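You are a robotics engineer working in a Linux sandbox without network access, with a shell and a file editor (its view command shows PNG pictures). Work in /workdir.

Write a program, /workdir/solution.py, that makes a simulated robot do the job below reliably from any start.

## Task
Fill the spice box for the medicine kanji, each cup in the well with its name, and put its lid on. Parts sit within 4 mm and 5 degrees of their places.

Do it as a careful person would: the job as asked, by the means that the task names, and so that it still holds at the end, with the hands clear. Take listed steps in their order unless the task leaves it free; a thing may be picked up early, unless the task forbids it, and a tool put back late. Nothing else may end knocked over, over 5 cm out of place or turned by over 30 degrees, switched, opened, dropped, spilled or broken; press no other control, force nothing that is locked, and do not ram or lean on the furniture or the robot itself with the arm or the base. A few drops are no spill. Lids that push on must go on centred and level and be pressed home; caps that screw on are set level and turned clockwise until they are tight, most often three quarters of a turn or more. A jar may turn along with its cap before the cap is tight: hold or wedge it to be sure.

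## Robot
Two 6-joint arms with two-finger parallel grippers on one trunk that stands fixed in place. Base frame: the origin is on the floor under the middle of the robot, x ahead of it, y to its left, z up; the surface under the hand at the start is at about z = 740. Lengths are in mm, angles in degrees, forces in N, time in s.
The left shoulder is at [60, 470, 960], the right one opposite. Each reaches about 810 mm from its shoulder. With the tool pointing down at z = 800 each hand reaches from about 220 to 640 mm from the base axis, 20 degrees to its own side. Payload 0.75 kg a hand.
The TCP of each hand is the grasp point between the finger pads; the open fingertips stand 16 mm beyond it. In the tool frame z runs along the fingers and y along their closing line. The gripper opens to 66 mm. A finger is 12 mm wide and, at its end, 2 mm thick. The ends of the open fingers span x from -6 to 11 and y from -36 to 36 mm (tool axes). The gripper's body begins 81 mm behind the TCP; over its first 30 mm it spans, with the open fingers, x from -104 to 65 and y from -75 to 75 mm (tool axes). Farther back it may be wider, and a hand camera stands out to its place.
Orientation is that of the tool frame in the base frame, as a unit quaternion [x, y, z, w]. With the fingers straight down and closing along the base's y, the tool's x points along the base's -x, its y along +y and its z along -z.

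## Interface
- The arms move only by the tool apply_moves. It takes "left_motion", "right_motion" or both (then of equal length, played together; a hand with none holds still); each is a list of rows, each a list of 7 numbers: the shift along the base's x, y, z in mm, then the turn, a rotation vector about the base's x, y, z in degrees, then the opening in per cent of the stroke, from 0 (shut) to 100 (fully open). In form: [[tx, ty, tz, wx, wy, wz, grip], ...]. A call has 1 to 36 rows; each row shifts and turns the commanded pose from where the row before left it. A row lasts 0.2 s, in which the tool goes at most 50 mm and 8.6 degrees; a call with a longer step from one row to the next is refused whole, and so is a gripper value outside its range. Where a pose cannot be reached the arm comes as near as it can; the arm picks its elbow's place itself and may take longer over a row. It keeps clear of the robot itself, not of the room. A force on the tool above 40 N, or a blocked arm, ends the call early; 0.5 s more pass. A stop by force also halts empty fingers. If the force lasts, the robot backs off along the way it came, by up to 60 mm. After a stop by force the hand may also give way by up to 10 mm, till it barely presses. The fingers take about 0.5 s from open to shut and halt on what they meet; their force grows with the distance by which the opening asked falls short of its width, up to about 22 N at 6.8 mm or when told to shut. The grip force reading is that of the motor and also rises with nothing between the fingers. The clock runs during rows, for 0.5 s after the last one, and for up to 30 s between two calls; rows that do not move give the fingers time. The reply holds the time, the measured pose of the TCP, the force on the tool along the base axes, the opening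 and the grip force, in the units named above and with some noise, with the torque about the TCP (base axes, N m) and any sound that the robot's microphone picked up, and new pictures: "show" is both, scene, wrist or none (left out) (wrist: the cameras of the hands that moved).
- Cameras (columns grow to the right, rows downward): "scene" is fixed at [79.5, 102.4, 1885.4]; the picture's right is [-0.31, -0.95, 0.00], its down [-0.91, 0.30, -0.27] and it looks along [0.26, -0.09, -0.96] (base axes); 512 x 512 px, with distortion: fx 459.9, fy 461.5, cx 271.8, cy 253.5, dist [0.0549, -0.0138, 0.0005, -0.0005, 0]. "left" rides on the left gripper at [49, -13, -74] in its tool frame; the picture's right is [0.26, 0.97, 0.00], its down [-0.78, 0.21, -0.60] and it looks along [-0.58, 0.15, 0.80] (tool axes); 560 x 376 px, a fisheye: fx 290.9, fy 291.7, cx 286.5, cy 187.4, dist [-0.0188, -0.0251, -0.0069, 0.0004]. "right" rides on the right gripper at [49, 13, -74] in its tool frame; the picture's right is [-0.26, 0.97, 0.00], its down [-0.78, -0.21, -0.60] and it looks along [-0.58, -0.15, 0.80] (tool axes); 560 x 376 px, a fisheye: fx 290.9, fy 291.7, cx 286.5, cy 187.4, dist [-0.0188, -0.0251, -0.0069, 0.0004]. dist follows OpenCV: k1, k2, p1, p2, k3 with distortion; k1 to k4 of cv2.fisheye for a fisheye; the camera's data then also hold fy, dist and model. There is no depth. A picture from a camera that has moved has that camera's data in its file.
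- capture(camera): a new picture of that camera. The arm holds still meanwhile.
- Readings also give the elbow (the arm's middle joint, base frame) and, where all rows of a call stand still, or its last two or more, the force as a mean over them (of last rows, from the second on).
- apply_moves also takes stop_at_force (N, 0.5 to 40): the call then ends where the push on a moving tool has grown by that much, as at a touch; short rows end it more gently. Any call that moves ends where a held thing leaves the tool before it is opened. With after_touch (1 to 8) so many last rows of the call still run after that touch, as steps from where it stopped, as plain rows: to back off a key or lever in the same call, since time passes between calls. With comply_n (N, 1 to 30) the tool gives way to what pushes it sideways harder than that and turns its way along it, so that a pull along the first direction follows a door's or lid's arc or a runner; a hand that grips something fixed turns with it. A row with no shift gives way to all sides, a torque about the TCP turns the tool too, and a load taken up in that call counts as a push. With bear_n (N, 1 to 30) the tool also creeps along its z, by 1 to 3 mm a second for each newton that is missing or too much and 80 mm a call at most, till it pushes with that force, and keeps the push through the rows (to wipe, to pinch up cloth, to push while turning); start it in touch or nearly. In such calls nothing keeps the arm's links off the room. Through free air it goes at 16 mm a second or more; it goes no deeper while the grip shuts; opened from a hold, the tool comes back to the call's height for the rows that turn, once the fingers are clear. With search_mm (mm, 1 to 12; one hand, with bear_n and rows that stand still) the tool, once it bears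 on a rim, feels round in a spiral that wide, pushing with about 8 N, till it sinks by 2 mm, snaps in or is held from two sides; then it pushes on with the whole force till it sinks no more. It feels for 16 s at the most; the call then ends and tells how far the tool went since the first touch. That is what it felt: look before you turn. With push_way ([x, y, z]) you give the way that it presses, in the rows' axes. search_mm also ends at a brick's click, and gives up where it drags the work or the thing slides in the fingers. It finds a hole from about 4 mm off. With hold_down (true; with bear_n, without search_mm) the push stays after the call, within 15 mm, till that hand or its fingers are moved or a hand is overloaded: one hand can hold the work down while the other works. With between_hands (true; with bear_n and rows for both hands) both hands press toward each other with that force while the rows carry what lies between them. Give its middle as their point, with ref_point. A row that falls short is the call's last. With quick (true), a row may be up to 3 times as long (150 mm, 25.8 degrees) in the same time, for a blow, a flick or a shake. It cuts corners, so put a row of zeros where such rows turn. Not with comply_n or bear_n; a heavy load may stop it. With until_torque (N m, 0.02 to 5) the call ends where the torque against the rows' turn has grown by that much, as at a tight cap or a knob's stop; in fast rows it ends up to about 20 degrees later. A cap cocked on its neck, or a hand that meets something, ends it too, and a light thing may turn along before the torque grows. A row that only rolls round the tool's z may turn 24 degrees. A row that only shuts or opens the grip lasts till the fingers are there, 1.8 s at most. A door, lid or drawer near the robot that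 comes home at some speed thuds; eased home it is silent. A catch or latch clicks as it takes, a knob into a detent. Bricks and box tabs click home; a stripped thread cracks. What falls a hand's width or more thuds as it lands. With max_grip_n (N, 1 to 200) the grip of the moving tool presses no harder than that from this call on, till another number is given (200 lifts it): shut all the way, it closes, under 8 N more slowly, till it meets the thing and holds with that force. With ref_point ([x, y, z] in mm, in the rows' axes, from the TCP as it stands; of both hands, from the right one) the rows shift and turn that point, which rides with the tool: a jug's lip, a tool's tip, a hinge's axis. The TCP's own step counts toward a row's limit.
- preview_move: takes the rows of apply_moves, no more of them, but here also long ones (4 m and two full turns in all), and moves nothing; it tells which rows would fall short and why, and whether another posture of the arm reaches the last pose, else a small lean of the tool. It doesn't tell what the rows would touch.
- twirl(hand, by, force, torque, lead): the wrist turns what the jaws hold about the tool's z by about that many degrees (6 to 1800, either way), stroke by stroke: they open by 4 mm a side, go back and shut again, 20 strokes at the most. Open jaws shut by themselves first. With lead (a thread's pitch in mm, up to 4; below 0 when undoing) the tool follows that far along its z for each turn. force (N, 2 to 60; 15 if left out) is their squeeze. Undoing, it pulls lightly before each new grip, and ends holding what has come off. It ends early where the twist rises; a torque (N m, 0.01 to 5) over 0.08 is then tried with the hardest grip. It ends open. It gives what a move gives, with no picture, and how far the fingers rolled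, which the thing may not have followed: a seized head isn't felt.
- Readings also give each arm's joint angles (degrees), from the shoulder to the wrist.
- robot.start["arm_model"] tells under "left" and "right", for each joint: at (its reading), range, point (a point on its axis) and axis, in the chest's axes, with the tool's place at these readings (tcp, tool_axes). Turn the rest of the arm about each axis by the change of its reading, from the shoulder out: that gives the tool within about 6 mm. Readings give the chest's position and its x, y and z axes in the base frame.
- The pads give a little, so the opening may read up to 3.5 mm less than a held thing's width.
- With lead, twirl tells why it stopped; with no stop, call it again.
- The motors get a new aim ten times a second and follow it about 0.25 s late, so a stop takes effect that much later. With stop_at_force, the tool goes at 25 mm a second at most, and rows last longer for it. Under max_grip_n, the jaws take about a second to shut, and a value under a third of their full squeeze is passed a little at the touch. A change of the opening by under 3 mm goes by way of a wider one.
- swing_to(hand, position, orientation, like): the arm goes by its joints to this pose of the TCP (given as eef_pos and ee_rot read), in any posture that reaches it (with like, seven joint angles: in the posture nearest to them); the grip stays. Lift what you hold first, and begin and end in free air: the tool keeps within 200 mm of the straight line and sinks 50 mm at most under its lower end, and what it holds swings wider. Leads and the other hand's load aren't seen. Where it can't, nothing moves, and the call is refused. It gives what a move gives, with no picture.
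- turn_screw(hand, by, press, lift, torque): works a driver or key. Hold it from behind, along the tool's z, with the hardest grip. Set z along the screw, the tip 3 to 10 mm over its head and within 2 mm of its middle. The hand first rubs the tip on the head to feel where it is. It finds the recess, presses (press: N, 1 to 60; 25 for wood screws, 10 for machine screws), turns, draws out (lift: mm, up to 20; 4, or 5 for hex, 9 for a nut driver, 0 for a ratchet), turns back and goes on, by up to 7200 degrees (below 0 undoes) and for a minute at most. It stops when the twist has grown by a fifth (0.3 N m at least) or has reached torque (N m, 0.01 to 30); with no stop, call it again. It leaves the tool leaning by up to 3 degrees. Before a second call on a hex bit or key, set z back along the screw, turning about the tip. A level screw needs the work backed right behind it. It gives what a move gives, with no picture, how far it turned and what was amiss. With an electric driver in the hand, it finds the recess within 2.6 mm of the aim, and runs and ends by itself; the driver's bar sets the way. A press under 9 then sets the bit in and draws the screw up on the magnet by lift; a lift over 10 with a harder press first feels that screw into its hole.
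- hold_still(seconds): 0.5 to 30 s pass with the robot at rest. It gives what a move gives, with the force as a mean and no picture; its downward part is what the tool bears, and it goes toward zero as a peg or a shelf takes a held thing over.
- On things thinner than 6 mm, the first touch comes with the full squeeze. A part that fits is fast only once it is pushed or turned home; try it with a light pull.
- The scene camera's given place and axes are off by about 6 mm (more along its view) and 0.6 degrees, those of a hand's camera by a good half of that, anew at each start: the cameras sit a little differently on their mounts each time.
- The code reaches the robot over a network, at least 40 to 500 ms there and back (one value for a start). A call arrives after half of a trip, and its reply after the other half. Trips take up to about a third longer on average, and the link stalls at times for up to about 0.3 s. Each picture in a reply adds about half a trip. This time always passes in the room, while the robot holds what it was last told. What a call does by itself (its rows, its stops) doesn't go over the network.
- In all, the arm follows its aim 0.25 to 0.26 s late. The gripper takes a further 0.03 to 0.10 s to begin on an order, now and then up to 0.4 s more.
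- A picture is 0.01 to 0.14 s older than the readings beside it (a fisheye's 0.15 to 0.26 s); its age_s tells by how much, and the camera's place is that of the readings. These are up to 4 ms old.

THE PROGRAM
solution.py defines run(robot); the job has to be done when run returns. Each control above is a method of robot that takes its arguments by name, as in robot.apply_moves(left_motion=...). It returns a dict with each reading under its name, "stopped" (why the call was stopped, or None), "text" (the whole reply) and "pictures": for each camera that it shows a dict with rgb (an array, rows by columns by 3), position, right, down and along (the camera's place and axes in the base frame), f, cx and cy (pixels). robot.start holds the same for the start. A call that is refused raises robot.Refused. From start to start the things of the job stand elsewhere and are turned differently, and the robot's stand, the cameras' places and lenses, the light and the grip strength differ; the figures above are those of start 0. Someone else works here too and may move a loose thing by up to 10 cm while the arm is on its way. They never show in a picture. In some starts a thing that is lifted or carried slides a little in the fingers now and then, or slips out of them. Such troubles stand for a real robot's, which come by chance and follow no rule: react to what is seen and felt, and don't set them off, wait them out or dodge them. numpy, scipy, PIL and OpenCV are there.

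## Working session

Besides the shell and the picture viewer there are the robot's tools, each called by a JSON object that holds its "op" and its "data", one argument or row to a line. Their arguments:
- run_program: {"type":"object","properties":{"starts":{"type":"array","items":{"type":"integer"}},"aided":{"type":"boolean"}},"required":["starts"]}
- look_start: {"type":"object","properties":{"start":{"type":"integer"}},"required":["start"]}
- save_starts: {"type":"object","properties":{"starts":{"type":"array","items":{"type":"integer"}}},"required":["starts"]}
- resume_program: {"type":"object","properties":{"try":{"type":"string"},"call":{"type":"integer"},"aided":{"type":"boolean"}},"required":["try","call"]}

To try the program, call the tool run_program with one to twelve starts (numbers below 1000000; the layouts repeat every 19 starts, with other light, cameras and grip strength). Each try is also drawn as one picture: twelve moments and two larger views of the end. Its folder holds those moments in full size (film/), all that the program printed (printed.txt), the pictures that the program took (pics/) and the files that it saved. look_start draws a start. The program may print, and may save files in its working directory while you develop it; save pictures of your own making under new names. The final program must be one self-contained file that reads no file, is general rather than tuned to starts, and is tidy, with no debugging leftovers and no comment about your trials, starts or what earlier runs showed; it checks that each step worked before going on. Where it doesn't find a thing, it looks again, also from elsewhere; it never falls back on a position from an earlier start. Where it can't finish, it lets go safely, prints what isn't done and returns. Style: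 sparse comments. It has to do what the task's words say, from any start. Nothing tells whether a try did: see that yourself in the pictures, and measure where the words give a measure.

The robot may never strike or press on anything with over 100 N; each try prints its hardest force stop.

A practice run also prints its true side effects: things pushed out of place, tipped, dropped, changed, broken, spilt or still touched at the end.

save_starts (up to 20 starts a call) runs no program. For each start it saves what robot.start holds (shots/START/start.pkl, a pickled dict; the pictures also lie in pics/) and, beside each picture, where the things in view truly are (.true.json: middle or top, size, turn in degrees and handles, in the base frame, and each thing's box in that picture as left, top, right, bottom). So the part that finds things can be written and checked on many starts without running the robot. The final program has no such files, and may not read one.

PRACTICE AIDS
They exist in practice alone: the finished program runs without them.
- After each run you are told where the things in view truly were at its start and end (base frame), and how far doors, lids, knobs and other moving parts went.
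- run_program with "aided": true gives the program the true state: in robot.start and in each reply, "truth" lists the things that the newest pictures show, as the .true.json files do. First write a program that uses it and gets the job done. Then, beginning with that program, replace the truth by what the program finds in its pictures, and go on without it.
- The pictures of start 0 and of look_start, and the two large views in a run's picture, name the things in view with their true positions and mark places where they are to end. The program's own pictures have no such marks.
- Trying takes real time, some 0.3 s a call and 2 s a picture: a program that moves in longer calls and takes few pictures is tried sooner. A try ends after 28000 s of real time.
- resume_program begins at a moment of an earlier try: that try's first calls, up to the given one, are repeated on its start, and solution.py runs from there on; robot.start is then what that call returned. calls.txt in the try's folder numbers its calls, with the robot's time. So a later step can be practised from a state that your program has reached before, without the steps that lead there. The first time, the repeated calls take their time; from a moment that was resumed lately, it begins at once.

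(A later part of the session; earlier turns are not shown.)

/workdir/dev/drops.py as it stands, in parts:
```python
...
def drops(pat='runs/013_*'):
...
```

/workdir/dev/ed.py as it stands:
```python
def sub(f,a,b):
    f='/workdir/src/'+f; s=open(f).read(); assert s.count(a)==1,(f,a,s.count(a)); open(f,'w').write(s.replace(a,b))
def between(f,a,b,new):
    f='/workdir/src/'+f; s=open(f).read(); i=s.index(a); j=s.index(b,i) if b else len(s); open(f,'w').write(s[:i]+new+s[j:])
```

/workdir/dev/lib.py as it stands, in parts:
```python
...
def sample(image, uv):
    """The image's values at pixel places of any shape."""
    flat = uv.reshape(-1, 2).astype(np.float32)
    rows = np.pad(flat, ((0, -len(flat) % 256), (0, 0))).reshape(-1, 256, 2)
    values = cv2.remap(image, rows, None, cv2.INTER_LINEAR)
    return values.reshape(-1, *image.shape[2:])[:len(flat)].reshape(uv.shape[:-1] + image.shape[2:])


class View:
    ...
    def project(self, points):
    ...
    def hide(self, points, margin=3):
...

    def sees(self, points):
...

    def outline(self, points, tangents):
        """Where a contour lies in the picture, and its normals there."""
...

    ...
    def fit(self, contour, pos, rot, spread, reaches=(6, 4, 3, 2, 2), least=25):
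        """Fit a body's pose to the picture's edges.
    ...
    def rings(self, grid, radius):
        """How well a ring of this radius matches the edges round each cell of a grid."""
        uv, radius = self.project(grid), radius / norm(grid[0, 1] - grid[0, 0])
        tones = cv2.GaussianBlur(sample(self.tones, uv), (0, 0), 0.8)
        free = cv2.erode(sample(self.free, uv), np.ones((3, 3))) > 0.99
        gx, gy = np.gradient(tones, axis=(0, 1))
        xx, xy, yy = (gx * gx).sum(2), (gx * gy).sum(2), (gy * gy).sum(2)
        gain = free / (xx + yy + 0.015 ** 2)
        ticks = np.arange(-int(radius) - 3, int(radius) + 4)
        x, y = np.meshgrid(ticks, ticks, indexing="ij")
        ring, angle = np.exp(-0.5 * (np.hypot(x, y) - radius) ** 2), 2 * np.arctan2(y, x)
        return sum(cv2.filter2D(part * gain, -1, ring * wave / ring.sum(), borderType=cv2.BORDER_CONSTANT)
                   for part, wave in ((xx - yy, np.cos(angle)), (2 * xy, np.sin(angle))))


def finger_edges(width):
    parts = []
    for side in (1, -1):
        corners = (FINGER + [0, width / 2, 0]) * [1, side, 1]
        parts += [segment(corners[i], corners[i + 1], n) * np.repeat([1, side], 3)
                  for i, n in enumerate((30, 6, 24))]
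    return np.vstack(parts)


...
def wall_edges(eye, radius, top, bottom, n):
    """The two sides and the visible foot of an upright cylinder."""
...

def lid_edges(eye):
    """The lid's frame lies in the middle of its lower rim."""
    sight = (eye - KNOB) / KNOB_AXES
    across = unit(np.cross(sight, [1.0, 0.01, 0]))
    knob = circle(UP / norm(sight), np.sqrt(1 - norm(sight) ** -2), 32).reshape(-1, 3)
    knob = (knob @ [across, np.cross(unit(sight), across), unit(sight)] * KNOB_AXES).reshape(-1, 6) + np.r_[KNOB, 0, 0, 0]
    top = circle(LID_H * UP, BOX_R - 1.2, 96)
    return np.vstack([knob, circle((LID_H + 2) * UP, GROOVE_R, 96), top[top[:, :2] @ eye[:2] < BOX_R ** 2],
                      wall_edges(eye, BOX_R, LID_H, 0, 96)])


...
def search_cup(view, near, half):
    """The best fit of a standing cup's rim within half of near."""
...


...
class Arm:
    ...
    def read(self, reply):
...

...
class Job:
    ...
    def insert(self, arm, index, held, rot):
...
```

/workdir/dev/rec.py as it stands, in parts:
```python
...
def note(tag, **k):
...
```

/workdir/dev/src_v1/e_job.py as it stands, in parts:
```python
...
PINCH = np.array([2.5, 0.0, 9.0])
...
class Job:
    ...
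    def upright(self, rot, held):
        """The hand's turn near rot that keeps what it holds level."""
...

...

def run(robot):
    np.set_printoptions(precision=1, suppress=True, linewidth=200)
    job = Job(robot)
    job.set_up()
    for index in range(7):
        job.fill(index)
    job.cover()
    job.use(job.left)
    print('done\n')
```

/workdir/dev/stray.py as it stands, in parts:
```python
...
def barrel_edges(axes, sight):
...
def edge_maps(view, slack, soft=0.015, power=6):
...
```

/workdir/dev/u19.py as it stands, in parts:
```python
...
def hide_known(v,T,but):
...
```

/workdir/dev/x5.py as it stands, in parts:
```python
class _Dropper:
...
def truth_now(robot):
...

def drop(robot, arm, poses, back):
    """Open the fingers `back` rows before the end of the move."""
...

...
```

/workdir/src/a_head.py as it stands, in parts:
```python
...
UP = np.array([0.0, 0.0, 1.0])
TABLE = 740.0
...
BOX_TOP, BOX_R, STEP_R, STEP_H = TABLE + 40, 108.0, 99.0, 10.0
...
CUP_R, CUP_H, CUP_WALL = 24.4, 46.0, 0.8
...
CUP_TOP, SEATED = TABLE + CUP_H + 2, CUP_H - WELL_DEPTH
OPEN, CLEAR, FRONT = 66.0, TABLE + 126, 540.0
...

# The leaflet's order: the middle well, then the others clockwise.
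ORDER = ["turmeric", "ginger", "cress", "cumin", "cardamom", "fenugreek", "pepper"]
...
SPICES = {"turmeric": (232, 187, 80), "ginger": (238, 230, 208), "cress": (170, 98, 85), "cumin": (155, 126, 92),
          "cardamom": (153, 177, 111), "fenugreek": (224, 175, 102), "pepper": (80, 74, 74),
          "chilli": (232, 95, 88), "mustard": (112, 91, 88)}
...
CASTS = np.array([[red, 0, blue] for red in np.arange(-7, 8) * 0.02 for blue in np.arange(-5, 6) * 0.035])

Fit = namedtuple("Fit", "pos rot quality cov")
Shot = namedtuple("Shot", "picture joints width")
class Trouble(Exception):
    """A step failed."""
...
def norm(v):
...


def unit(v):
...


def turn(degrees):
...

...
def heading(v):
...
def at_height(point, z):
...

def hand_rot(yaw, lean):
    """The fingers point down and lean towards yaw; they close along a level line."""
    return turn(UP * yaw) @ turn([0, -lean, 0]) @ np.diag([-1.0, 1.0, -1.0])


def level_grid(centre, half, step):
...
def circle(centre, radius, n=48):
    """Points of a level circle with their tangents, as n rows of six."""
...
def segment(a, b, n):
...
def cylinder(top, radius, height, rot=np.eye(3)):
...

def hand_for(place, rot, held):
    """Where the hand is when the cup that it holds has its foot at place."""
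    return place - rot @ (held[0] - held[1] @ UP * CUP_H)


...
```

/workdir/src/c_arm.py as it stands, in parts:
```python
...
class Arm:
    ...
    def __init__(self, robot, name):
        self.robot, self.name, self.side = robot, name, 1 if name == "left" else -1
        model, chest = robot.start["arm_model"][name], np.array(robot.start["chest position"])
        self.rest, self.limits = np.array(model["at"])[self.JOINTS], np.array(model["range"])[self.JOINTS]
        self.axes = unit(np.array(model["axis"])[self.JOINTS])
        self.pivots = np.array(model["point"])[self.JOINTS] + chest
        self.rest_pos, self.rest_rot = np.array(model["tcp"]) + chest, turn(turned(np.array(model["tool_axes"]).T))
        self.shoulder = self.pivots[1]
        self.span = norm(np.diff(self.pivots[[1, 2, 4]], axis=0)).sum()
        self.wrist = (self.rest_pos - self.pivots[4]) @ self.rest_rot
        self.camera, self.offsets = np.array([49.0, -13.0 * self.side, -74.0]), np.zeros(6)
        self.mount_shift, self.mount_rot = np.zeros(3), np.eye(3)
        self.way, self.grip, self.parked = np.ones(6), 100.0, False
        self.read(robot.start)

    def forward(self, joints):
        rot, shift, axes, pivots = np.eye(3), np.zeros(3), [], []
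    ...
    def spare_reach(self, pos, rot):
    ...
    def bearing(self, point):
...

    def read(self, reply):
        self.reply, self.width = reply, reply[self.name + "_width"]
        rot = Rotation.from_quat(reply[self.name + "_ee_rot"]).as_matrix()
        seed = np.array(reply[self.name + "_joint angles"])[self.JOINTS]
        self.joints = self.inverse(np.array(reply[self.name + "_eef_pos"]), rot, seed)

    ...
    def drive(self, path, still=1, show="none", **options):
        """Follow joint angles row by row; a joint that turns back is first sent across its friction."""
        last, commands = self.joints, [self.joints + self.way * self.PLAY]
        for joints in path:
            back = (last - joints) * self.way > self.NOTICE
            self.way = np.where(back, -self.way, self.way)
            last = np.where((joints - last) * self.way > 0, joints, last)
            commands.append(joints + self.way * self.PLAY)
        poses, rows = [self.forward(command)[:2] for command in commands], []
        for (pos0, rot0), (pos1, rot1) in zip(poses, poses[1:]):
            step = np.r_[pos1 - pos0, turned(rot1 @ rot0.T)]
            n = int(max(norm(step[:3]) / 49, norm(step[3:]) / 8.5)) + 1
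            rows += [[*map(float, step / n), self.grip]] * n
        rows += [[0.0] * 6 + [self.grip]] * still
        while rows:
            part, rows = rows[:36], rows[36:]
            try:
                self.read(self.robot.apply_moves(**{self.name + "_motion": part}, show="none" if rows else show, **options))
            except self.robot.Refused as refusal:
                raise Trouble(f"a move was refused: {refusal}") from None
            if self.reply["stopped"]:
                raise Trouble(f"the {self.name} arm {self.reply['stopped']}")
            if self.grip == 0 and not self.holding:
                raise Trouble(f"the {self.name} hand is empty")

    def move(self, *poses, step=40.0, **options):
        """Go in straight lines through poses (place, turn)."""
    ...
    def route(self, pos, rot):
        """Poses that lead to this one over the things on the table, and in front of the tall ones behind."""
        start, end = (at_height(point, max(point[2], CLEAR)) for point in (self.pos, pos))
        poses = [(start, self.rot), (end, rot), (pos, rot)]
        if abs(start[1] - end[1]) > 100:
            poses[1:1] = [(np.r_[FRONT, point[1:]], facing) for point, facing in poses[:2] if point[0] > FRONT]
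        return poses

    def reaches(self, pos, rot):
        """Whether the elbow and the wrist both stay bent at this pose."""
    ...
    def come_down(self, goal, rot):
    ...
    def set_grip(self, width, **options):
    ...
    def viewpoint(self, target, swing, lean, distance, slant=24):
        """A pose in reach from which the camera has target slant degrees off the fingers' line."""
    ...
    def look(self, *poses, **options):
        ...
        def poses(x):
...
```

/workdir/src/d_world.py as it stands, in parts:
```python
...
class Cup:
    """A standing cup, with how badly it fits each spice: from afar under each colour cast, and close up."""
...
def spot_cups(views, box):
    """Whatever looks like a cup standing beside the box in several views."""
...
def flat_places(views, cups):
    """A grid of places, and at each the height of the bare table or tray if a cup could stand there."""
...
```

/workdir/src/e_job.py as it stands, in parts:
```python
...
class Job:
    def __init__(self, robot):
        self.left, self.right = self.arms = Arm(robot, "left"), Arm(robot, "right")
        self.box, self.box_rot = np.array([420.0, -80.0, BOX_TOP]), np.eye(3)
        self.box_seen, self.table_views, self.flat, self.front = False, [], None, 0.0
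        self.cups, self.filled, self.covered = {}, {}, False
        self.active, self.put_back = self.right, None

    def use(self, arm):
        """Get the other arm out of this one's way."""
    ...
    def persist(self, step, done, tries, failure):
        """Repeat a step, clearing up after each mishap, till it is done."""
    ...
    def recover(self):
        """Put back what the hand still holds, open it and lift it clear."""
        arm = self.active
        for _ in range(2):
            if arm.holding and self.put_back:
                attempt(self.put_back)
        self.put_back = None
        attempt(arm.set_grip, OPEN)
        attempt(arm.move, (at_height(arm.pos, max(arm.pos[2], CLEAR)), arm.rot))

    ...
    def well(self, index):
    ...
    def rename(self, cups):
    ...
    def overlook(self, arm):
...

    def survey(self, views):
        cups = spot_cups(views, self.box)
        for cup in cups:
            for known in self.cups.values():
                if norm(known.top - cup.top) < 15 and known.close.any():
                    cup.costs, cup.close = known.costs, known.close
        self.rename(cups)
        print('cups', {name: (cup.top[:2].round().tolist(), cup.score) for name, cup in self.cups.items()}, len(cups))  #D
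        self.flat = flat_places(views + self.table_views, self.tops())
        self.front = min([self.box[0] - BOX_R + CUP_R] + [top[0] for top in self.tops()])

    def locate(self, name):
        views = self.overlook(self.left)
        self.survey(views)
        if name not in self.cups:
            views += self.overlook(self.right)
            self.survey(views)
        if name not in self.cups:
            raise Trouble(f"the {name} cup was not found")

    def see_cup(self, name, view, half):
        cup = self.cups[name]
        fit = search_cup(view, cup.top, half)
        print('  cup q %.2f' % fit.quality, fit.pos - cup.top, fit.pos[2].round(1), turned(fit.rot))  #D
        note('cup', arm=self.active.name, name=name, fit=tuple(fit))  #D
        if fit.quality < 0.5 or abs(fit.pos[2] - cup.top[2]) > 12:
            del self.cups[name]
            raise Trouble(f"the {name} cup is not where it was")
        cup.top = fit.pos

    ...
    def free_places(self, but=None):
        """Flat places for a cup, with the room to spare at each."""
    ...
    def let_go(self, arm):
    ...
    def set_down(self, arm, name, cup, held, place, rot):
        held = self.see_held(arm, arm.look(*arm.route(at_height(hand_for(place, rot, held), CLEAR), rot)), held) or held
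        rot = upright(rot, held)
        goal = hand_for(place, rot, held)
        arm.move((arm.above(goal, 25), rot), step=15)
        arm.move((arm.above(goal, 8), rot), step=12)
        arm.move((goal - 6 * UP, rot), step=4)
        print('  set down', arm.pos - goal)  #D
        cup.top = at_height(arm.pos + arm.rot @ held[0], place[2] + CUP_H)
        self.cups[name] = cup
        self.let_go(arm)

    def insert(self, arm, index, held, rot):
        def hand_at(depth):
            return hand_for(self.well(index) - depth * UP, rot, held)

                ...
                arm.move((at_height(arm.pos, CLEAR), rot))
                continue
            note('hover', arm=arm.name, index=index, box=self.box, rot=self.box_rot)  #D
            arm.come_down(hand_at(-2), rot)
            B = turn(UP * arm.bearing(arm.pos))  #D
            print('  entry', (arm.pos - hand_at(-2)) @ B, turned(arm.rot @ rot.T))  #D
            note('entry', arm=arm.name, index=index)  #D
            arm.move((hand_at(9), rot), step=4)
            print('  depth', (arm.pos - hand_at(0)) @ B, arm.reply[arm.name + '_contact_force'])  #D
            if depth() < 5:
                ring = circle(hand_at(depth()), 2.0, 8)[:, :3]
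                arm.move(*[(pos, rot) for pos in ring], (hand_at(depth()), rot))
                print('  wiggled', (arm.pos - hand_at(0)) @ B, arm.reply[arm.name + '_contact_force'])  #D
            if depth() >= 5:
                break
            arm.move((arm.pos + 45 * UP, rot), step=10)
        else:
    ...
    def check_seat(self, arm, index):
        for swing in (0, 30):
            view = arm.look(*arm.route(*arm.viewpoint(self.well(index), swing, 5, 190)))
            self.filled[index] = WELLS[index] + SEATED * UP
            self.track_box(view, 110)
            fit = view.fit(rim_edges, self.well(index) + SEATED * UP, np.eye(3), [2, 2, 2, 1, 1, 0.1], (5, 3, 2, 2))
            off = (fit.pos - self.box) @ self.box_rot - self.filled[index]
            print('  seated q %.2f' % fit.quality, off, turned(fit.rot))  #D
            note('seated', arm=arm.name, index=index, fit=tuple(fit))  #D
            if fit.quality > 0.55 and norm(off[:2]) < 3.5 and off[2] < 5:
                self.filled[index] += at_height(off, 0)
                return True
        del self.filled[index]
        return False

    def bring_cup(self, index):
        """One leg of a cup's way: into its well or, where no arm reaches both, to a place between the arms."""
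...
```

```bash
cd /workdir; python3 - <<'E'
import sys; sys.path.insert(0,'dev')
from ed import *
sub('a_head.py','''# The leaflet's order''','''# Points of the open hand, with how much it matters if they touch something.
HAND = np.array([[x, side * y, z, weight] for side in (1, -1) for x, y, z, weight in (
    [(-3, 36, 15, 2), (9, 36, 15, 2), (3, 41, 0, 0.3), (-10, 40, -15, 0.2), (16, 51, -25, 0.2), (25, 60, -50, 1), (70, 25, -62, 1)]
    + [(x, y, -81, 1) for x in (-104, -60, 0, 65) for y in (20, 65)])], float)

# The leaflet's order''')
sub('a_head.py','''Fit = namedtuple''','''SLANTS = [(tilt, 360 * k / n) for tilt, n in ((0, 1), (20, 6), (42, 12), (66, 18), (90, 24)) for k in range(n if tilt < 90 else n // 2)]

Fit = namedtuple''')
sub('a_head.py','''def hand_rot(''','''def tilt_of(axis):
    return np.degrees(np.arctan2(norm(axis[:2]), axis[2]))


def tipped(tilt, towards):
    return turn(UP * towards) @ turn([0, tilt, 0])


def hand_rot(''')
sub('a_head.py','''def hand_for(''','''def resting_height(axis):
    """How far a cup's middle lies over its lowest point."""
    return CUP_R * norm(axis[..., :2]) + CUP_H / 2 * abs(axis[..., 2])


def hand_for(''')
sub('b_view.py','''def finger_edges(''','''    def edge_maps(self):
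        """For each of twelve normals, how plainly an edge across it runs near each pixel."""
        gy, gx = np.gradient(self.tones, axis=(0, 1))
        xx, xy, yy = (gx * gx).sum(2), (gx * gy).sum(2), (gy * gy).sum(2)
        strength, maps = (xx + yy) / (xx + yy + 0.015 ** 2) * cv2.erode(self.free, np.ones((3, 3))), []
        for a in np.arange(12) * np.pi / 12:
            share = (xx * np.cos(a) ** 2 + xy * np.sin(2 * a) + yy * np.sin(a) ** 2) / (xx + yy + 1e-9)
            maps.append(cv2.GaussianBlur(cv2.dilate(share ** 6 * strength, np.ones((4, 4))), (0, 0), 1.2))
        return ((maps - 0.7 * np.mean(maps, 0)) * self.free).astype(np.float32)


def finger_edges(''')
s=open('src/b_view.py').read().replace("2 * xy, np.sin(angle))))\n\n\n    def edge_maps","2 * xy, np.sin(angle))))\n\n    def edge_maps"); open('src/b_view.py','w').write(s)
sub('b_view.py','''def lid_edges(''','''def barrel_edges(eye):
    """The outline of a cup in any pose, about its middle."""
    flip = np.array([1, 1, 1 if eye[2] > 0 else -1] * 2)
    end = circle(CUP_H / 2 * UP, CUP_R, 60)
    if abs(eye[2]) < CUP_H / 2:
        end = end[end[:, :2] @ eye[:2] > CUP_R ** 2]
    return np.vstack([end, wall_edges(eye * flip[:3], CUP_R, CUP_H / 2, -CUP_H / 2, 60)]) * flip


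def lid_edges(''')
s=open('src/d_world.py').read()
s+='''

def guess_strays(views, site, floor):
    """The best guesses (middle, axis) for a cup in any pose near site, with its lowest point at floor."""
    axes = np.array([tipped(*slant)[:, 2] for slant in SLANTS])
    ring, end = circle(np.zeros(3), CUP_R, 20), np.r_[CUP_H / 2 * UP, 0, 0, 0]
    model = np.vstack([ring + end, ring[ring[:, 0] > 1] - end] + [segment(ring[i, :3] - end[:3], ring[i, :3] + end[:3], 6) for i in (5, 15)])
    lifts, guesses = (resting_height(axes) - 27)[:, None] * UP, []
    for middle in level_grid(at_height(site, floor + 27), 78, 39).reshape(-1, 3):
        grid, total, weight = level_grid(middle, 21, 3).reshape(-1, 3), 0.0, 0.5
        for view, maps in views:
            facing = axes * np.where(axes @ (view.pos - middle) > 0, 1, -1)[:, None]
            side = unit(np.cross(facing, view.pos - middle))
            frames = np.stack([np.cross(side, facing), side, facing], 1)
            uv, normals = view.outline(model[:, :3] @ frames + middle + lifts[:, None], model[:, 3:] @ frames)
            bins = np.round(np.arctan2(normals[..., 1], normals[..., 0]) * 12 / np.pi).astype(int) % 12
            stride = [1, view.free.shape[1]]
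            pixels = (np.round(view.project(grid)).astype(int) @ stride)[:, None, None] \\
                + np.round(uv - view.project(middle)).astype(int) @ stride
            seen = view.free.take(pixels[:, ::4, ::2], mode="clip").mean((1, 2)) * view.sees(grid)
            total = total + maps.take(pixels + bins * view.free.size, mode="clip").mean(2) * (seen > 0.5)[:, None]
            weight = weight + (seen * (seen > 0.5))[:, None]
        cell, k = np.unravel_index((total / weight).argmax(), total.shape)
        guesses.append(((total / weight).max(), grid[cell] + lifts[k], axes[k]))
    return [guess[1:] for guess in sorted(guesses, key=lambda guess: -guess[0])[:5]]


def lettering(view, middle, rot):
    """Summed grain and count of samples at the foot, the waist and the top of a cup's wall."""
    heights = np.arange(-20, 20.1, 0.5)
    wall = (circle(np.zeros(3), CUP_R, 120)[:, None, :3] + heights[:, None] * UP) @ rot.T + middle
    out = circle(np.zeros(3), 1, 120)[:, None, :3] @ rot.T
    seen = (view.sees(wall) & ((unit(view.pos - wall) * out).sum(2) > 0.45))[:, 2:-2]
    light = np.log(sample(view.rgb, view.project(wall)).mean(2) + 10)
    grain, heights = abs(light[:, 4:] - 2 * light[:, 2:-2] + light[:, :-4]) * seen, heights[2:-2]
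    return np.array([(grain[:, band].sum(), seen[:, band].sum()) for band in (heights < -7, abs(heights) < 4, heights > 7)])


def fit_stray(view, middle, axis, box, spread=(2, 2, 1.5, 2, 2, 2), reaches=(5, 3, 2, 2)):
    rot = tipped(tilt_of(axis), heading(axis))

    def contour(eye):
        edges = barrel_edges(eye)
        points = edges[:, :3] @ rot.T + middle
        sunk = (points[:, 2] < BOX_TOP - 2) & (norm((points - box)[:, :2]) < STEP_R)
        return edges if sunk.sum() > len(edges) - 20 else edges[~sunk]

    return view.fit(contour, middle, rot, spread, reaches, 90)


def find_stray(views, site, box):
    """The best fit of a cup in any pose near site. Its labels, next to the mouth, tell which way up it is."""
    mapped, best = [(view, view.edge_maps()) for view in views], (0.0, site, UP)
    for floor in TABLE + np.array([2, 14, 27, 40, 49, 59]):
        for middle, axis in guess_strays(mapped, site, floor):
            for options in (((4, 4, 3, 6, 6, 6), (7, 5, 4, 3)), ()):
                fits = [fit_stray(view, middle, axis, box, *options) for view in views]
                qualities = np.array([fit.quality for fit in fits])
                middle = np.average([fit.pos for fit in fits], 0, qualities ** 2 + 1e-6)
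                axis = unit(np.average([fit.rot[:, 2] for fit in fits], 0, qualities ** 2 + 1e-6))
            grain, count = sum(lettering(view, middle, tipped(tilt_of(axis), heading(axis))) for view in views).T
            foot, waist, top = grain / (count + 200)
            labelled = np.clip((abs(top - foot) - waist) / 0.04, 0, 1)
            merit = 0.5 * qualities.mean() + 0.5 * np.sort(qualities)[-2] + 0.25 * labelled
            if merit > best[0]:
                best = merit, middle, axis if top > foot or axis[2] > 0.8 else -axis
    return best
'''
open('src/d_world.py','w').write(s)
E
bash dev/mk.sh; cat > dev/u21.py <<'E'
from u19 import *
import lib
for D in drops():
    R=D['R']; T=D['T']; c=np.array(T[D['name']+' cup']['centre']); views=[]
    for i,h in D['near']:
        v=R.view(i,h); hide_known(v,T,D['name']); views.append(v)
    t0=time.time(); m,p,a=lib.find_stray(views,c+[31,-17,0],D['box'])
    print(D['run'][4:],D['name'],D['t']['tilt'],D['t']['yaw'],'%.2f'%m,(p-c).round(),round(tilt_of(a)),round(heading(a)),'%.1fs'%(time.time()-t0),end='  | ')
    for v in views: v.hide(cylinder(p+23*a,CUP_R+2,CUP_H,tipped(tilt_of(a),heading(a))))
    m,p,a=lib.find_stray(views,c+[11,-17,0],D['box']); print('other %.2f'%m,(p-c).round(),round(tilt_of(a)))
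E
python3 dev/u21.py
```

```text
start13 cress 0 13.0 1.03 [ 3. -2. -2.] 0 -111 5.6s  | other 0.26 [-86. -12.  35.] 120
start13 cumin 0 142.0 1.08 [ 4. -1. -1.] 0 180 5.3s  | other 0.79 [ 29. -83.  32.] 136
start13 cardamom 90 38.0 1.04 [ 6. -2. -3.] 89 128 5.8s  | other 0.42 [ 79. -69.  65.] 66
start13 fenugreek 0 134.0 1.03 [ 3. -2. -3.] 0 148 5.9s  | other 0.45 [-56. -28.  43.] 109
start13 chilli 27 -113.0 0.95 [ 5. -2. -2.] 26 -87 5.5s  | other 0.38 [ 79. -56.  63.] 138
start3 cress 90 -52.0 1.05 [-2.  4. -3.] 90 39 5.7s  | other 0.55 [  39. -115.   19.] 45
start3 cumin 0 160.0 0.76 [ 2.  1. -2.] 0 -144 5.8s  | other 0.44 [-40. -52.  60.] 90
start3 fenugreek 0 -19.0 1.06 [-2.  4. -2.] 1 -170 7.9s  | other 0.35 [-75. -34.  24.] 137
start3 pepper 0 154.0 1.09 [-0.  0. -3.] 2 130 5.9s  | other 0.55 [86. 32. 10.] 139
start7 cumin 90 -94.0 1.03 [ 3. -1. -1.] 90 -4 6.3s  | other 0.57 [  63. -115.   34.] 48
start7 cardamom 90 -20.0 0.97 [ 2. -1. -3.] 89 -110 5.9s  | other 0.39 [102. -70.  46.] 140
start7 fenugreek 90 -127.0 1.05 [ 3. -1. -2.] 90 -37 6.4s  | other 0.61 [-62. -60.  43.] 66
start7 pepper 0 51.0 1.00 [ 6.  0. -3.] 0 180 6.5s  | other 0.47 [  76. -117.   20.] 36
start8 cress 0 -74.0 0.99 [-6.  5. -4.] 1 96 5.7s  | other 0.44 [14.  1. 65.] 43
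start8 cardamom 0 -122.0 1.03 [-5.  4. -4.] 1 91 5.6s  | other 0.47 [-52. -40.  45.] 70
start8 fenugreek 90 51.0 1.03 [-7.  5. -2.] 90 -40 6.7s  | other 0.44 [ 59. -67.  21.] 45
start8 pepper 0 47.0 1.13 [-6.  5. -4.] 1 164 6.7s  | other 0.80 [ 81. -35.   4.] 64
start8 chilli 0 -107.0 0.81 [-4.  4. -3.] 0 84 5.6s  | other 0.49 [24. -2. 18.] 38
```

```bash
cd /workdir; python3 - <<'E'
import sys; sys.path.insert(0,'dev')
from ed import *
sub('d_world.py','''            merit = 0.5 * qualities.mean() + 0.5 * np.sort(qualities)[-2] + 0.25 * labelled
''','''            afloat = middle[2] - resting_height(axis) > TABLE + 14 and norm((middle - box)[:2]) > BOX_R + 20 and axis[2] < 0.98
            merit = 0.5 * qualities.mean() + 0.5 * np.sort(qualities)[-2] + 0.25 * labelled - 0.15 * afloat
''')
sub('c_arm.py','''        last, commands = self.joints, [self.joints + self.way * self.PLAY]
''','''        last, commands, self.came_from = self.joints, [self.joints + self.way * self.PLAY], self.pos
''')
sub('c_arm.py','''        self.read(robot.start)
''','''        self.read(robot.start)
        self.came_from = self.pos
''')
sub('c_arm.py','''        poses = [(start, self.rot), (end, rot), (pos, rot)]
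        if abs(start[1] - end[1]) > 100:
            poses[1:1] = [(np.r_[FRONT, point[1:]], facing) for point, facing in poses[:2] if point[0] > FRONT]
        return poses
''','''        ends = [(start, self.rot), (end, rot)]
        between = [(np.r_[FRONT, point[1:]], facing) for point, facing in ends if point[0] > FRONT and abs(start[1] - end[1]) > 100]
        if abs(self.swing(start, self.rot) - self.swing(end, rot)) > 150:
            halfway = (start + end) / 2
            between = [(np.r_[min(halfway[0], FRONT), halfway[1:]], hand_rot(self.bearing(halfway), 5))]
        return [ends[0], *between, ends[1], (pos, rot)]
''')
sub('c_arm.py','''    def read(self''','''    def swing(self, pos, rot):
        """How far the hand is turned from facing away from the shoulder."""
        return (heading(rot[:, 1]) - self.bearing(pos) + 90) % 360 - 180

    def read(self''')
sub('e_job.py','''        self.active, self.put_back = self.right, None
''','''        self.active, self.put_back, self.lost_at, self.empty_places = self.right, None, self.box, []
''')
sub('e_job.py','''        arm = self.active
        for _ in range(2):
''','''        arm = self.active
        if self.put_back:
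            # A fall is noticed late: it lies some way back.
            way = arm.came_from - arm.pos
            self.lost_at = arm.pos + unit(way) * min(norm(way), 140)
        for _ in range(2):
''')
between('e_job.py','    def survey(','    def see_cup(','''    def survey(self, views):
        cups = []
        for cup in spot_cups(views, self.box):
            known = [other for other in self.cups.values() if norm(other.top - cup.top) < 15 and other.close.any()]
            if known:
                cup.costs, cup.close = known[0].costs, known[0].close
            if known or all(norm(place - cup.top) > 15 for place in self.empty_places):
                cups.append(cup)
        self.rename(cups)
        print('cups', {name: (cup.top[:2].round().tolist(), cup.score) for name, cup in self.cups.items()}, len(cups))  #D
        self.flat = flat_places(views + self.table_views, self.tops())
        self.front = min([self.box[0] - BOX_R + CUP_R] + [top[0] for top in self.tops()])

    def locate(self, name):
        views = []
        for arm in self.arms:
            views += self.overlook(arm)
            self.survey(views)
            if name in self.cups:
                return
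        self.rescue(name)

''')
sub('e_job.py','''            del self.cups[name]
            raise Trouble(f"the {name} cup is not where it was")
''','''            self.lost_at = self.cups.pop(name).top
            self.empty_places.append(self.lost_at)
            raise Trouble(f"the {name} cup is not where it was")
''')
sub('e_job.py','''        del self.cups[name]
        arm.set_grip(0)
''','''        self.lost_at = self.cups.pop(name).top
        arm.set_grip(0)
''')
sub('e_job.py','''        self.let_go(arm)
        if not self.check_seat(arm, index):
            raise Trouble("the cup does not sit in its well")
''','''        self.let_go(arm)
        if not self.check_seat(arm, index):
            self.lost_at = self.well(index)
            raise Trouble("the cup does not sit in its well")
''')
sub('e_job.py','''                self.filled[index] += at_height(off, 0)
''','''                self.filled[index], self.empty_places = self.filled[index] + at_height(off, 0), []
''')
sub('e_job.py','''        if name not in self.cups:
            self.locate(name)
        cup = self.cups[name]
''','''        if name not in self.cups:
            return self.locate(name)
        cup = self.cups[name]
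''')
E
cat > src/f_rescue.py <<'E'

    # A cup that has fallen

    def nearest_arm(self, point):
        return min(self.arms, key=lambda arm: norm((point - arm.shoulder)[:2]) - 60 * (arm is self.active))

    def look_round(self, site):
        """Look for a stray cup from three sides, with the known cups left out."""
        arm, views = self.nearest_arm(site), []
        self.use(arm)
        for swing, lean in ((-45, 10), (0, -15), (45, 10)):
            view = arm.look(*arm.route(*arm.viewpoint(at_height(site, CUP_TOP - 20), swing, lean, 215, 28)))
            note('near', arm=arm.name)  #D
            tops = self.tops() + [self.box + self.box_rot @ top for top in self.filled.values()]
            for top, fit in [(top, search_cup(view, top, 12)) for top in tops]:
                view.hide(cylinder(fit.pos if fit.quality > 0.5 else top, CUP_R + 1, CUP_H if norm((top - self.box)[:2]) > BOX_R else SEATED), 2)
            views.append(view)
        found = find_stray(views, site, self.box)
        print('  stray', site[:2], '%.2f' % found[0], found[1], round(tilt_of(found[2])), round(heading(found[2])))  #D
        note('stray', site=site, found=found, tops=tops, box=self.box)  #D
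        return found

    def search_stray(self, name):
        """Search outwards from where the cup was lost."""
        sites = level_grid(at_height(self.lost_at, 0), 780, 130).reshape(-1, 3)
        sites = sites[(abs(sites[:, 0] - 440) < 255) & (abs(sites[:, 1] - 100) < 520)]
        sites[:, 0] = np.clip(sites[:, 0], 290, 590)
        best = 0.0, None, None
        for count, site in enumerate(sorted(sites, key=lambda site: norm((site - self.lost_at)[:2]))):
            found = self.look_round(site)
            if 0.6 < found[0] < 0.95 and norm((found[1] - site)[:2]) > 35:
                found = self.look_round(at_height(np.clip(found[1], [260, -500, 0], [620, 700, 0]), 0))
            best = max(best, found, key=lambda option: option[0])
            if best[0] > (0.88 if count < 8 else 0.7):
                return best[1:]
        raise Trouble(f"the {name} cup was not found")

    def crowding(self, pos, rot):
        """How deep the open hand would reach into the things round it."""
        points = HAND[:, :3] @ rot.T + pos
        things = [np.r_[top, CUP_R] for top in self.tops()] + [np.r_[self.box, BOX_R], np.r_[pos[:2], TABLE + 5, 1000]]
        things = np.array(things + [np.r_[self.box + self.box_rot @ top, CUP_R] for top in self.filled.values()])
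        depth = np.minimum(things[:, 3] + 2 - norm((points[:, None] - things[:, :3])[..., :2]), things[:, 2] + 4 - points[:, 2:])
        depth = np.maximum(depth.max(1), points[:, 0] - max(FRONT + 60, pos[0] + 50))
        return np.maximum(depth, 0) @ HAND[:, 3]

    def plan_rescue(self, middle, axis):
        """A grip across a tipped cup from which a lean of the hand brings it near enough to upright."""
        tilt, options = tilt_of(axis), []
        for arm in self.arms:
            towards = (heading(axis) - arm.bearing(middle) + 180) % 360 - 180
            for swing in [np.clip(towards, -160, 160)] if tilt > 8 else range(-90, 91, 15):
                for lean in range(-30, 26, 5):
                    rot = hand_rot(arm.bearing(middle) + swing, lean)
                    if not arm.reaches(middle, rot):
                        continue
                    left = tilt + lean - 45
                    cost = (max(left, 0) / 10) ** 2 + 30 * (left > 36) + ((tilt + lean) / 40) ** 2 + (lean / 30) ** 2
                    cost += abs(towards - swing) / 5 * (tilt > 8) + abs(swing) / 100
                    for along in (-8, 0, 8, 13):
                        for aside in (-9, -5, 0, 5, 9):
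                            offset = along * axis + aside * rot[:, 1] - rot @ PINCH
                            options.append((cost + self.crowding(middle + offset, rot) + abs(along - 3) / 8 + abs(aside) / 5, arm, offset, rot))
        if not options:
            raise Trouble("the fallen cup is out of reach")
        best = min(options, key=lambda option: option[0])  #D
        print('  rescue plan %.1f' % best[0], best[1].name, best[2] @ best[3], best[1].swing(middle, best[3]).round(), tilt_of(-best[3][:, 2]).round(), self.crowding(middle + best[2], best[3]).round(1))  #D
        return min(options, key=lambda option: option[0])[1:]

    def rescue(self, name):
        middle, axis = self.search_stray(name)
        self.lost_at, index = middle, ORDER.index(name)
        if norm(middle - self.well(index) - (SEATED - CUP_H / 2) * UP) < 8 and self.check_seat(self.active, index):
            return
        arm, offset, rot = self.plan_rescue(middle, axis)
        self.use(arm)
        arm.move(*arm.route(middle + offset + 75 * UP, rot))
        view = arm.look((middle + offset + 55 * UP, rot), step=10)
        fit = max([fit_stray(view, start, axis, self.box, (3, 3, 2, 3, 3, 3)) for start in level_grid(middle, 10, 2.5).reshape(-1, 3)],
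                  key=lambda option: option.quality)
        print('  stray q %.2f' % fit.quality, fit.pos - middle, fit.rot[:, 2] - axis)  #D
        note('strayhover', arm=arm.name, fit=tuple(fit))  #D
        if fit.quality < 0.4:
            raise Trouble(f"the fallen {name} cup is not where it was")
        goal = fit.pos + offset
        arm.move((goal + 40 * UP, rot), step=8)
        arm.come_down(goal, rot)
        print('  stray grasp', arm.pos - goal, arm.reply[arm.name + '_contact_force'])  #D
        if arm.pos[2] - goal[2] > 8:
            raise Trouble(f"the hand did not get round the fallen {name} cup")
        arm.set_grip(0)
        print('  stray width', arm.width)  #D
        if not 42 < arm.width < 55:
            raise Trouble(f"the fallen {name} cup was not gripped")
        held = (fit.pos - arm.pos) @ arm.rot * [1, 0, 1], unit(axis @ arm.rot * [1, 0, 1])
        self.put_back = lambda: self.stand_up(arm, name, *held)
        self.stand_up(arm, name, *held)

    def stand_up(self, arm, name, middle, axis):
        """Set the held cup on a free place, so near to upright that it settles on its foot."""
        lean = np.clip(np.degrees(np.arctan2(-axis[0], -axis[2])), -10, 45)
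        places, margins = self.free_places()
        options = []
        for place, margin in list(zip(places, margins))[::len(places) // 300 + 1]:
            for swing in (-110, -90, -70, 70, 90, 110) if lean > 15 else (-30, 0, 30):
                rot = hand_rot(arm.bearing(place) + swing, lean)
                up = rot @ axis
                pos = place + resting_height(up) * UP + at_height(up, 0) * CUP_H * 0.6 - rot @ middle
                if arm.reaches(pos, rot):
                    cost = abs(norm((place - arm.shoulder)[:2]) - 450) / 40 + norm(pos - arm.pos) / 150 + abs(swing) / 100
                    options.append((cost + self.crowding(pos, rot) - 0.3 * min(margin, 25), place, pos, rot))
        if not options:
            raise Trouble("there is no free place for the cup")
        cost, place, pos, rot = min(options, key=lambda option: option[0])
        print('  stand up %.1f' % cost, place, lean.round(), arm.swing(pos, rot).round(), self.crowding(pos, rot).round(1), tilt_of(rot @ axis).round())  #D
        arm.move((at_height(arm.pos, max(arm.pos[2] + 40, CLEAR + 20)), arm.rot), step=20, still=0)
        arm.move(*arm.route(at_height(pos, CLEAR + 20), rot), (pos + 25 * UP, rot))
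        arm.move((pos + 8 * UP, rot), step=8)
        arm.move((pos - 5 * UP, rot), step=4)
        print('  stood', arm.pos - pos, arm.reply[arm.name + '_contact_force'])  #D
        arm.set_grip(OPEN)
        self.put_back, self.empty_places = None, []
        self.cups[name] = Cup(place + CUP_H * UP, np.zeros((len(CASTS), len(SPICES))))
        arm.move((arm.pos + 40 * UP, rot), step=10)
E
python3 - <<'E'
s=open('/workdir/dev/x5.py').read()
i=s.index('def run(robot)')
open('/workdir/dev/xdrop.py','w').write(s[:i])
E
cat > dev/x6.py <<'E'
def run(robot):
    np.set_printoptions(precision=1, suppress=True, linewidth=200)
    robot = _Dropper(robot); job = Job(robot); rng = np.random.default_rng(int(abs(robot.start['left_eef_pos'][0]) * 10) + SEED)
    job.persist(job.set_up, lambda: job.box_seen, 4, "x")
    pick = job.pick; todo = set(DROPS)
    def dropping_pick(arm, name, rot):
        held = pick(arm, name, rot)
        if name in todo:
            todo.discard(name); kind = rng.choice(KINDS)
            if kind == 'box': target = job.box + np.r_[rng.uniform(-80, 80, 2), 0]
            elif kind == 'cup': target = job.tops()[rng.integers(len(job.cups))] + np.r_[rng.uniform(-35, 35, 2), 0]
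            else: target = np.array([rng.uniform(350, 520), rng.uniform(100, 330), 0])
            way = unit(at_height(target - arm.pos, 0)); lean = 15 if kind != 'tip' else 60
            end = at_height(target + 45 * way, CLEAR); sw = 0 if lean == 15 else rng.choice([-100, -70, 70, 100])
            for _ in range(30):
                r2 = hand_rot(arm.bearing(end) + sw, lean)
                if arm.spare_reach(end, r2) > 5 and end[0] < 560: break
                end = end - 10 * unit(at_height(end - arm.shoulder, 0))
            if lean == 60:
                arm.move((at_height(arm.pos, CLEAR + 20), rot), (at_height(end - 50 * way, CLEAR + 20), r2))
                drop(robot, arm, [(at_height(end, CLEAR + 10), r2)], 2)
            else:
                drop(robot, arm, [(at_height(arm.pos, CLEAR), rot), (end, r2)], 3)
            arm.came_from = arm.pos - 45 * way
            robot.hold_still(seconds=2)
            t = truth_now(robot).get(name + ' cup')
            print('DROP', name, kind, t and (t['centre'], t['tilt'], t['yaw']))
            raise Trouble('dropped')
        return held
    job.pick = dropping_pick
    for index, name in enumerate(ORDER[:UPTO]):
        job.persist(lambda: job.bring_cup(index), lambda: index in job.filled, 9, f"the {name} cup is not in its well")
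    print('done\n')
SEED, DROPS, KINDS, UPTO = 1, ORDER[:4], ['tip', 'tip', 'cup', 'box'], 4
E
bash dev/mk.sh dev/xdrop.py dev/x6.py && echo ok
```

```text
ok
```

{"op": "run_program", "data": {
  "starts": [14,15,16],
  "aided": true
}}

```text
start 14: the program ran to its end; ended at 738 s after 297 calls; force stops 0; side effects: none; picture: runs/014_start14/film.png
truly, at the start (base frame, mm): spice box middle [458.0, -61.0, 760.0], turned -72.0 degrees; turmeric cup middle [417.0, 158.0, 767.0], turned -176.0 degrees; cumin cup middle [349.0, 315.0, 767.0], turned -101.0 degrees; cress cup middle [310.0, 416.0, 763.0], turned -130.0 degrees; ginger cup middle [346.0, 145.0, 767.0], turned -87.0 degrees; pepper cup middle [638.0, 390.0, 763.0], turned -107.0 degrees; fenugreek cup middle [506.0, 130.0, 767.0], turned 76.0 degrees; cardamom cup middle [623.0, 243.0, 763.0], turned -22.0 degrees; spice box lid middle [455.0, -362.0, 775.0], turned -59.0 degrees; mustard cup middle [348.0, 230.0, 767.0], turned -94.0 degrees; chilli cup middle [433.0, 229.0, 767.0], turned -101.0 degrees; cream tray middle [433.0, 229.0, 745.0], turned -91.0 degrees; leaflet middle [727.0, -32.0, 873.0], turned -92.0 degrees
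truly, at the end (base frame, mm): spice box middle [458.0, -61.0, 760.0], turned -72.0 degrees; turmeric cup middle [457.0, -61.0, 776.0], turned 147.0 degrees; cumin cup middle [479.0, -126.0, 776.0], turned 84.0 degrees; cress cup middle [524.0, -76.0, 776.0], turned -162.0 degrees; ginger cup middle [503.0, -11.0, 776.0], turned -27.0 degrees; pepper cup middle [638.0, 390.0, 763.0], turned -107.0 degrees; fenugreek cup middle [506.0, 130.0, 767.0], turned 76.0 degrees; cardamom cup middle [623.0, 243.0, 763.0], turned -22.0 degrees; spice box lid middle [455.0, -362.0, 775.0], turned -59.0 degrees; mustard cup middle [348.0, 230.0, 767.0], turned -94.0 degrees; leaflet middle [727.0, -32.0, 873.0], turned -92.0 degrees; chilli cup middle [432.0, 228.0, 767.0], turned -101.0 degrees; cream tray middle [433.0, 229.0, 745.0], turned -91.0 degrees
done

start 15: the program ran to its end; ended at 4735 s after 1081 calls; force stops 0; side effects: none; picture: runs/014_start15/film.png
truly, at the start (base frame, mm): spice box middle [415.0, -138.0, 760.0], turned 10.0 degrees; turmeric cup middle [467.0, 81.0, 767.0], turned 179.0 degrees; cumin cup middle [362.0, 235.0, 767.0], turned -100.0 degrees; cress cup middle [610.0, 218.0, 763.0], turned -61.0 degrees; ginger cup middle [362.0, 65.0, 767.0], turned -86.0 degrees; pepper cup middle [400.0, 391.0, 763.0], turned 93.0 degrees; fenugreek cup middle [541.0, 128.0, 767.0], turned 136.0 degrees; cardamom cup middle [563.0, 379.0, 763.0], turned -33.0 degrees; spice box lid middle [449.0, -409.0, 775.0], turned 84.0 degrees; mustard cup middle [362.0, 150.0, 767.0], turned -93.0 degrees; chilli cup middle [447.0, 150.0, 767.0], turned -100.0 degrees; cream tray middle [447.0, 150.0, 745.0], turned -90.0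 degrees; leaflet middle [719.0, -119.0, 873.0], turned -86.0 degrees
truly, at the end (base frame, mm): spice box middle [403.0, -131.0, 760.0], turned 9.0 degrees; turmeric cup middle [402.0, -131.0, 776.0], turned -133.0 degrees; cumin cup middle [361.0, 235.0, 767.0], turned -100.0 degrees; cress cup middle [140.0, -106.0, 70.0], turned 43.0 degrees; ginger cup middle [359.0, -78.0, 776.0], turned -72.0 degrees; pepper cup middle [400.0, 391.0, 763.0], turned 93.0 degrees; fenugreek cup middle [540.0, 128.0, 767.0], turned 136.0 degrees; cardamom cup middle [563.0, 379.0, 763.0], turned -33.0 degrees; spice box lid middle [449.0, -409.0, 775.0], turned 84.0 degrees; mustard cup middle [361.0, 150.0, 767.0], turned -93.0 degrees; chilli cup middle [446.0, 150.0, 767.0], turned -100.0 degrees; cream tray middle [446.0, 150.0, 745.0], turned -90.0 degrees
Traceback (most recent call last):
  File "solution.py", line 1439, in run
    try: _run(_REC)
         ~~~~^^^^^^
  File "solution.py", line 1417, in run
    job.persist(lambda: job.bring_cup(index), lambda: index in job.filled, 9, f"the {name} cup is not in its well")
    ~~~~~~~~~~~^^^^^^^^^^^^^^^^^^^^^^^^^^^^^^^^^^^^^^^^^^^^^^^^^^^^^^^^^^^^^^^^^^^^^^^^^^^^^^^^^^^^^^^^^^^^^^^^^^^^
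  File "solution.py", line 819, in persist
    raise Trouble(failure)
<run_path>.Trouble: the cress cup is not in its well
    raise Trouble(failure)
<run_path>.Trouble: the cress cup is not in its well

start 16: the program ran to its end; ended at 939 s after 327 calls; force stops 0; side effects: spice ginger is still touched; picture: runs/014_start16/film.png
truly, at the start (base frame, mm): spice box middle [429.0, -106.0, 760.0], turned -95.0 degrees; turmeric cup middle [397.0, 115.0, 767.0], turned -93.0 degrees; cumin cup middle [495.0, 398.0, 763.0], turned 164.0 degrees; cress cup middle [582.0, 220.0, 763.0], turned -17.0 degrees; ginger cup middle [312.0, 115.0, 767.0], turned -86.0 degrees; pepper cup middle [645.0, 349.0, 763.0], turned -117.0 degrees; fenugreek cup middle [494.0, 143.0, 767.0], turned 109.0 degrees; cardamom cup middle [359.0, 276.0, 767.0], turned 134.0 degrees; spice box lid middle [435.0, -471.0, 775.0], turned -72.0 degrees; mustard cup middle [312.0, 200.0, 767.0], turned -93.0 degrees; chilli cup middle [397.0, 200.0, 767.0], turned -100.0 degrees; cream tray middle [397.0, 200.0, 745.0], turned -90.0 degrees
truly, at the end (base frame, mm): spice box middle [429.0, -106.0, 760.0], turned -95.0 degrees; turmeric cup middle [429.0, -106.0, 776.0], turned -130.0 degrees; cumin cup middle [495.0, 398.0, 763.0], turned 164.0 degrees; cress cup middle [582.0, 220.0, 763.0], turned -17.0 degrees; ginger cup middle [201.0, 22.0, 764.0], turned -165.0 degrees; pepper cup middle [645.0, 349.0, 763.0], turned -117.0 degrees; fenugreek cup middle [494.0, 143.0, 767.0], turned 109.0 degrees; cardamom cup middle [359.0, 276.0, 767.0], turned 134.0 degrees; spice box lid middle [435.0, -471.0, 775.0], turned -72.0 degrees; mustard cup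 middle [312.0, 200.0, 767.0], turned -93.0 degrees; chilli cup middle [397.0, 200.0, 767.0], turned -100.0 degrees; cream tray middle [397.0, 200.0, 745.0], turned -90.0 degrees
Traceback (most recent call last):
  File "solution.py", line 1439, in run
    try: _run(_REC)
         ~~~~^^^^^^
  File "solution.py", line 1417, in run
    job.persist(lambda: job.bring_cup(index), lambda: index in job.filled, 9, f"the {name} cup is not in its well")
    ~~~~~~~~~~~^^^^^^^^^^^^^^^^^^^^^^^^^^^^^^^^^^^^^^^^^^^^^^^^^^^^^^^^^^^^^^^^^^^^^^^^^^^^^^^^^^^^^^^^^^^^^^^^^^^^
  File "solution.py", line 819, in persist
    raise Trouble(failure)
<run_path>.Trouble: the ginger cup is not in its well
    raise Trouble(failure)
<run_path>.Trouble: the ginger cup is not in its well
```

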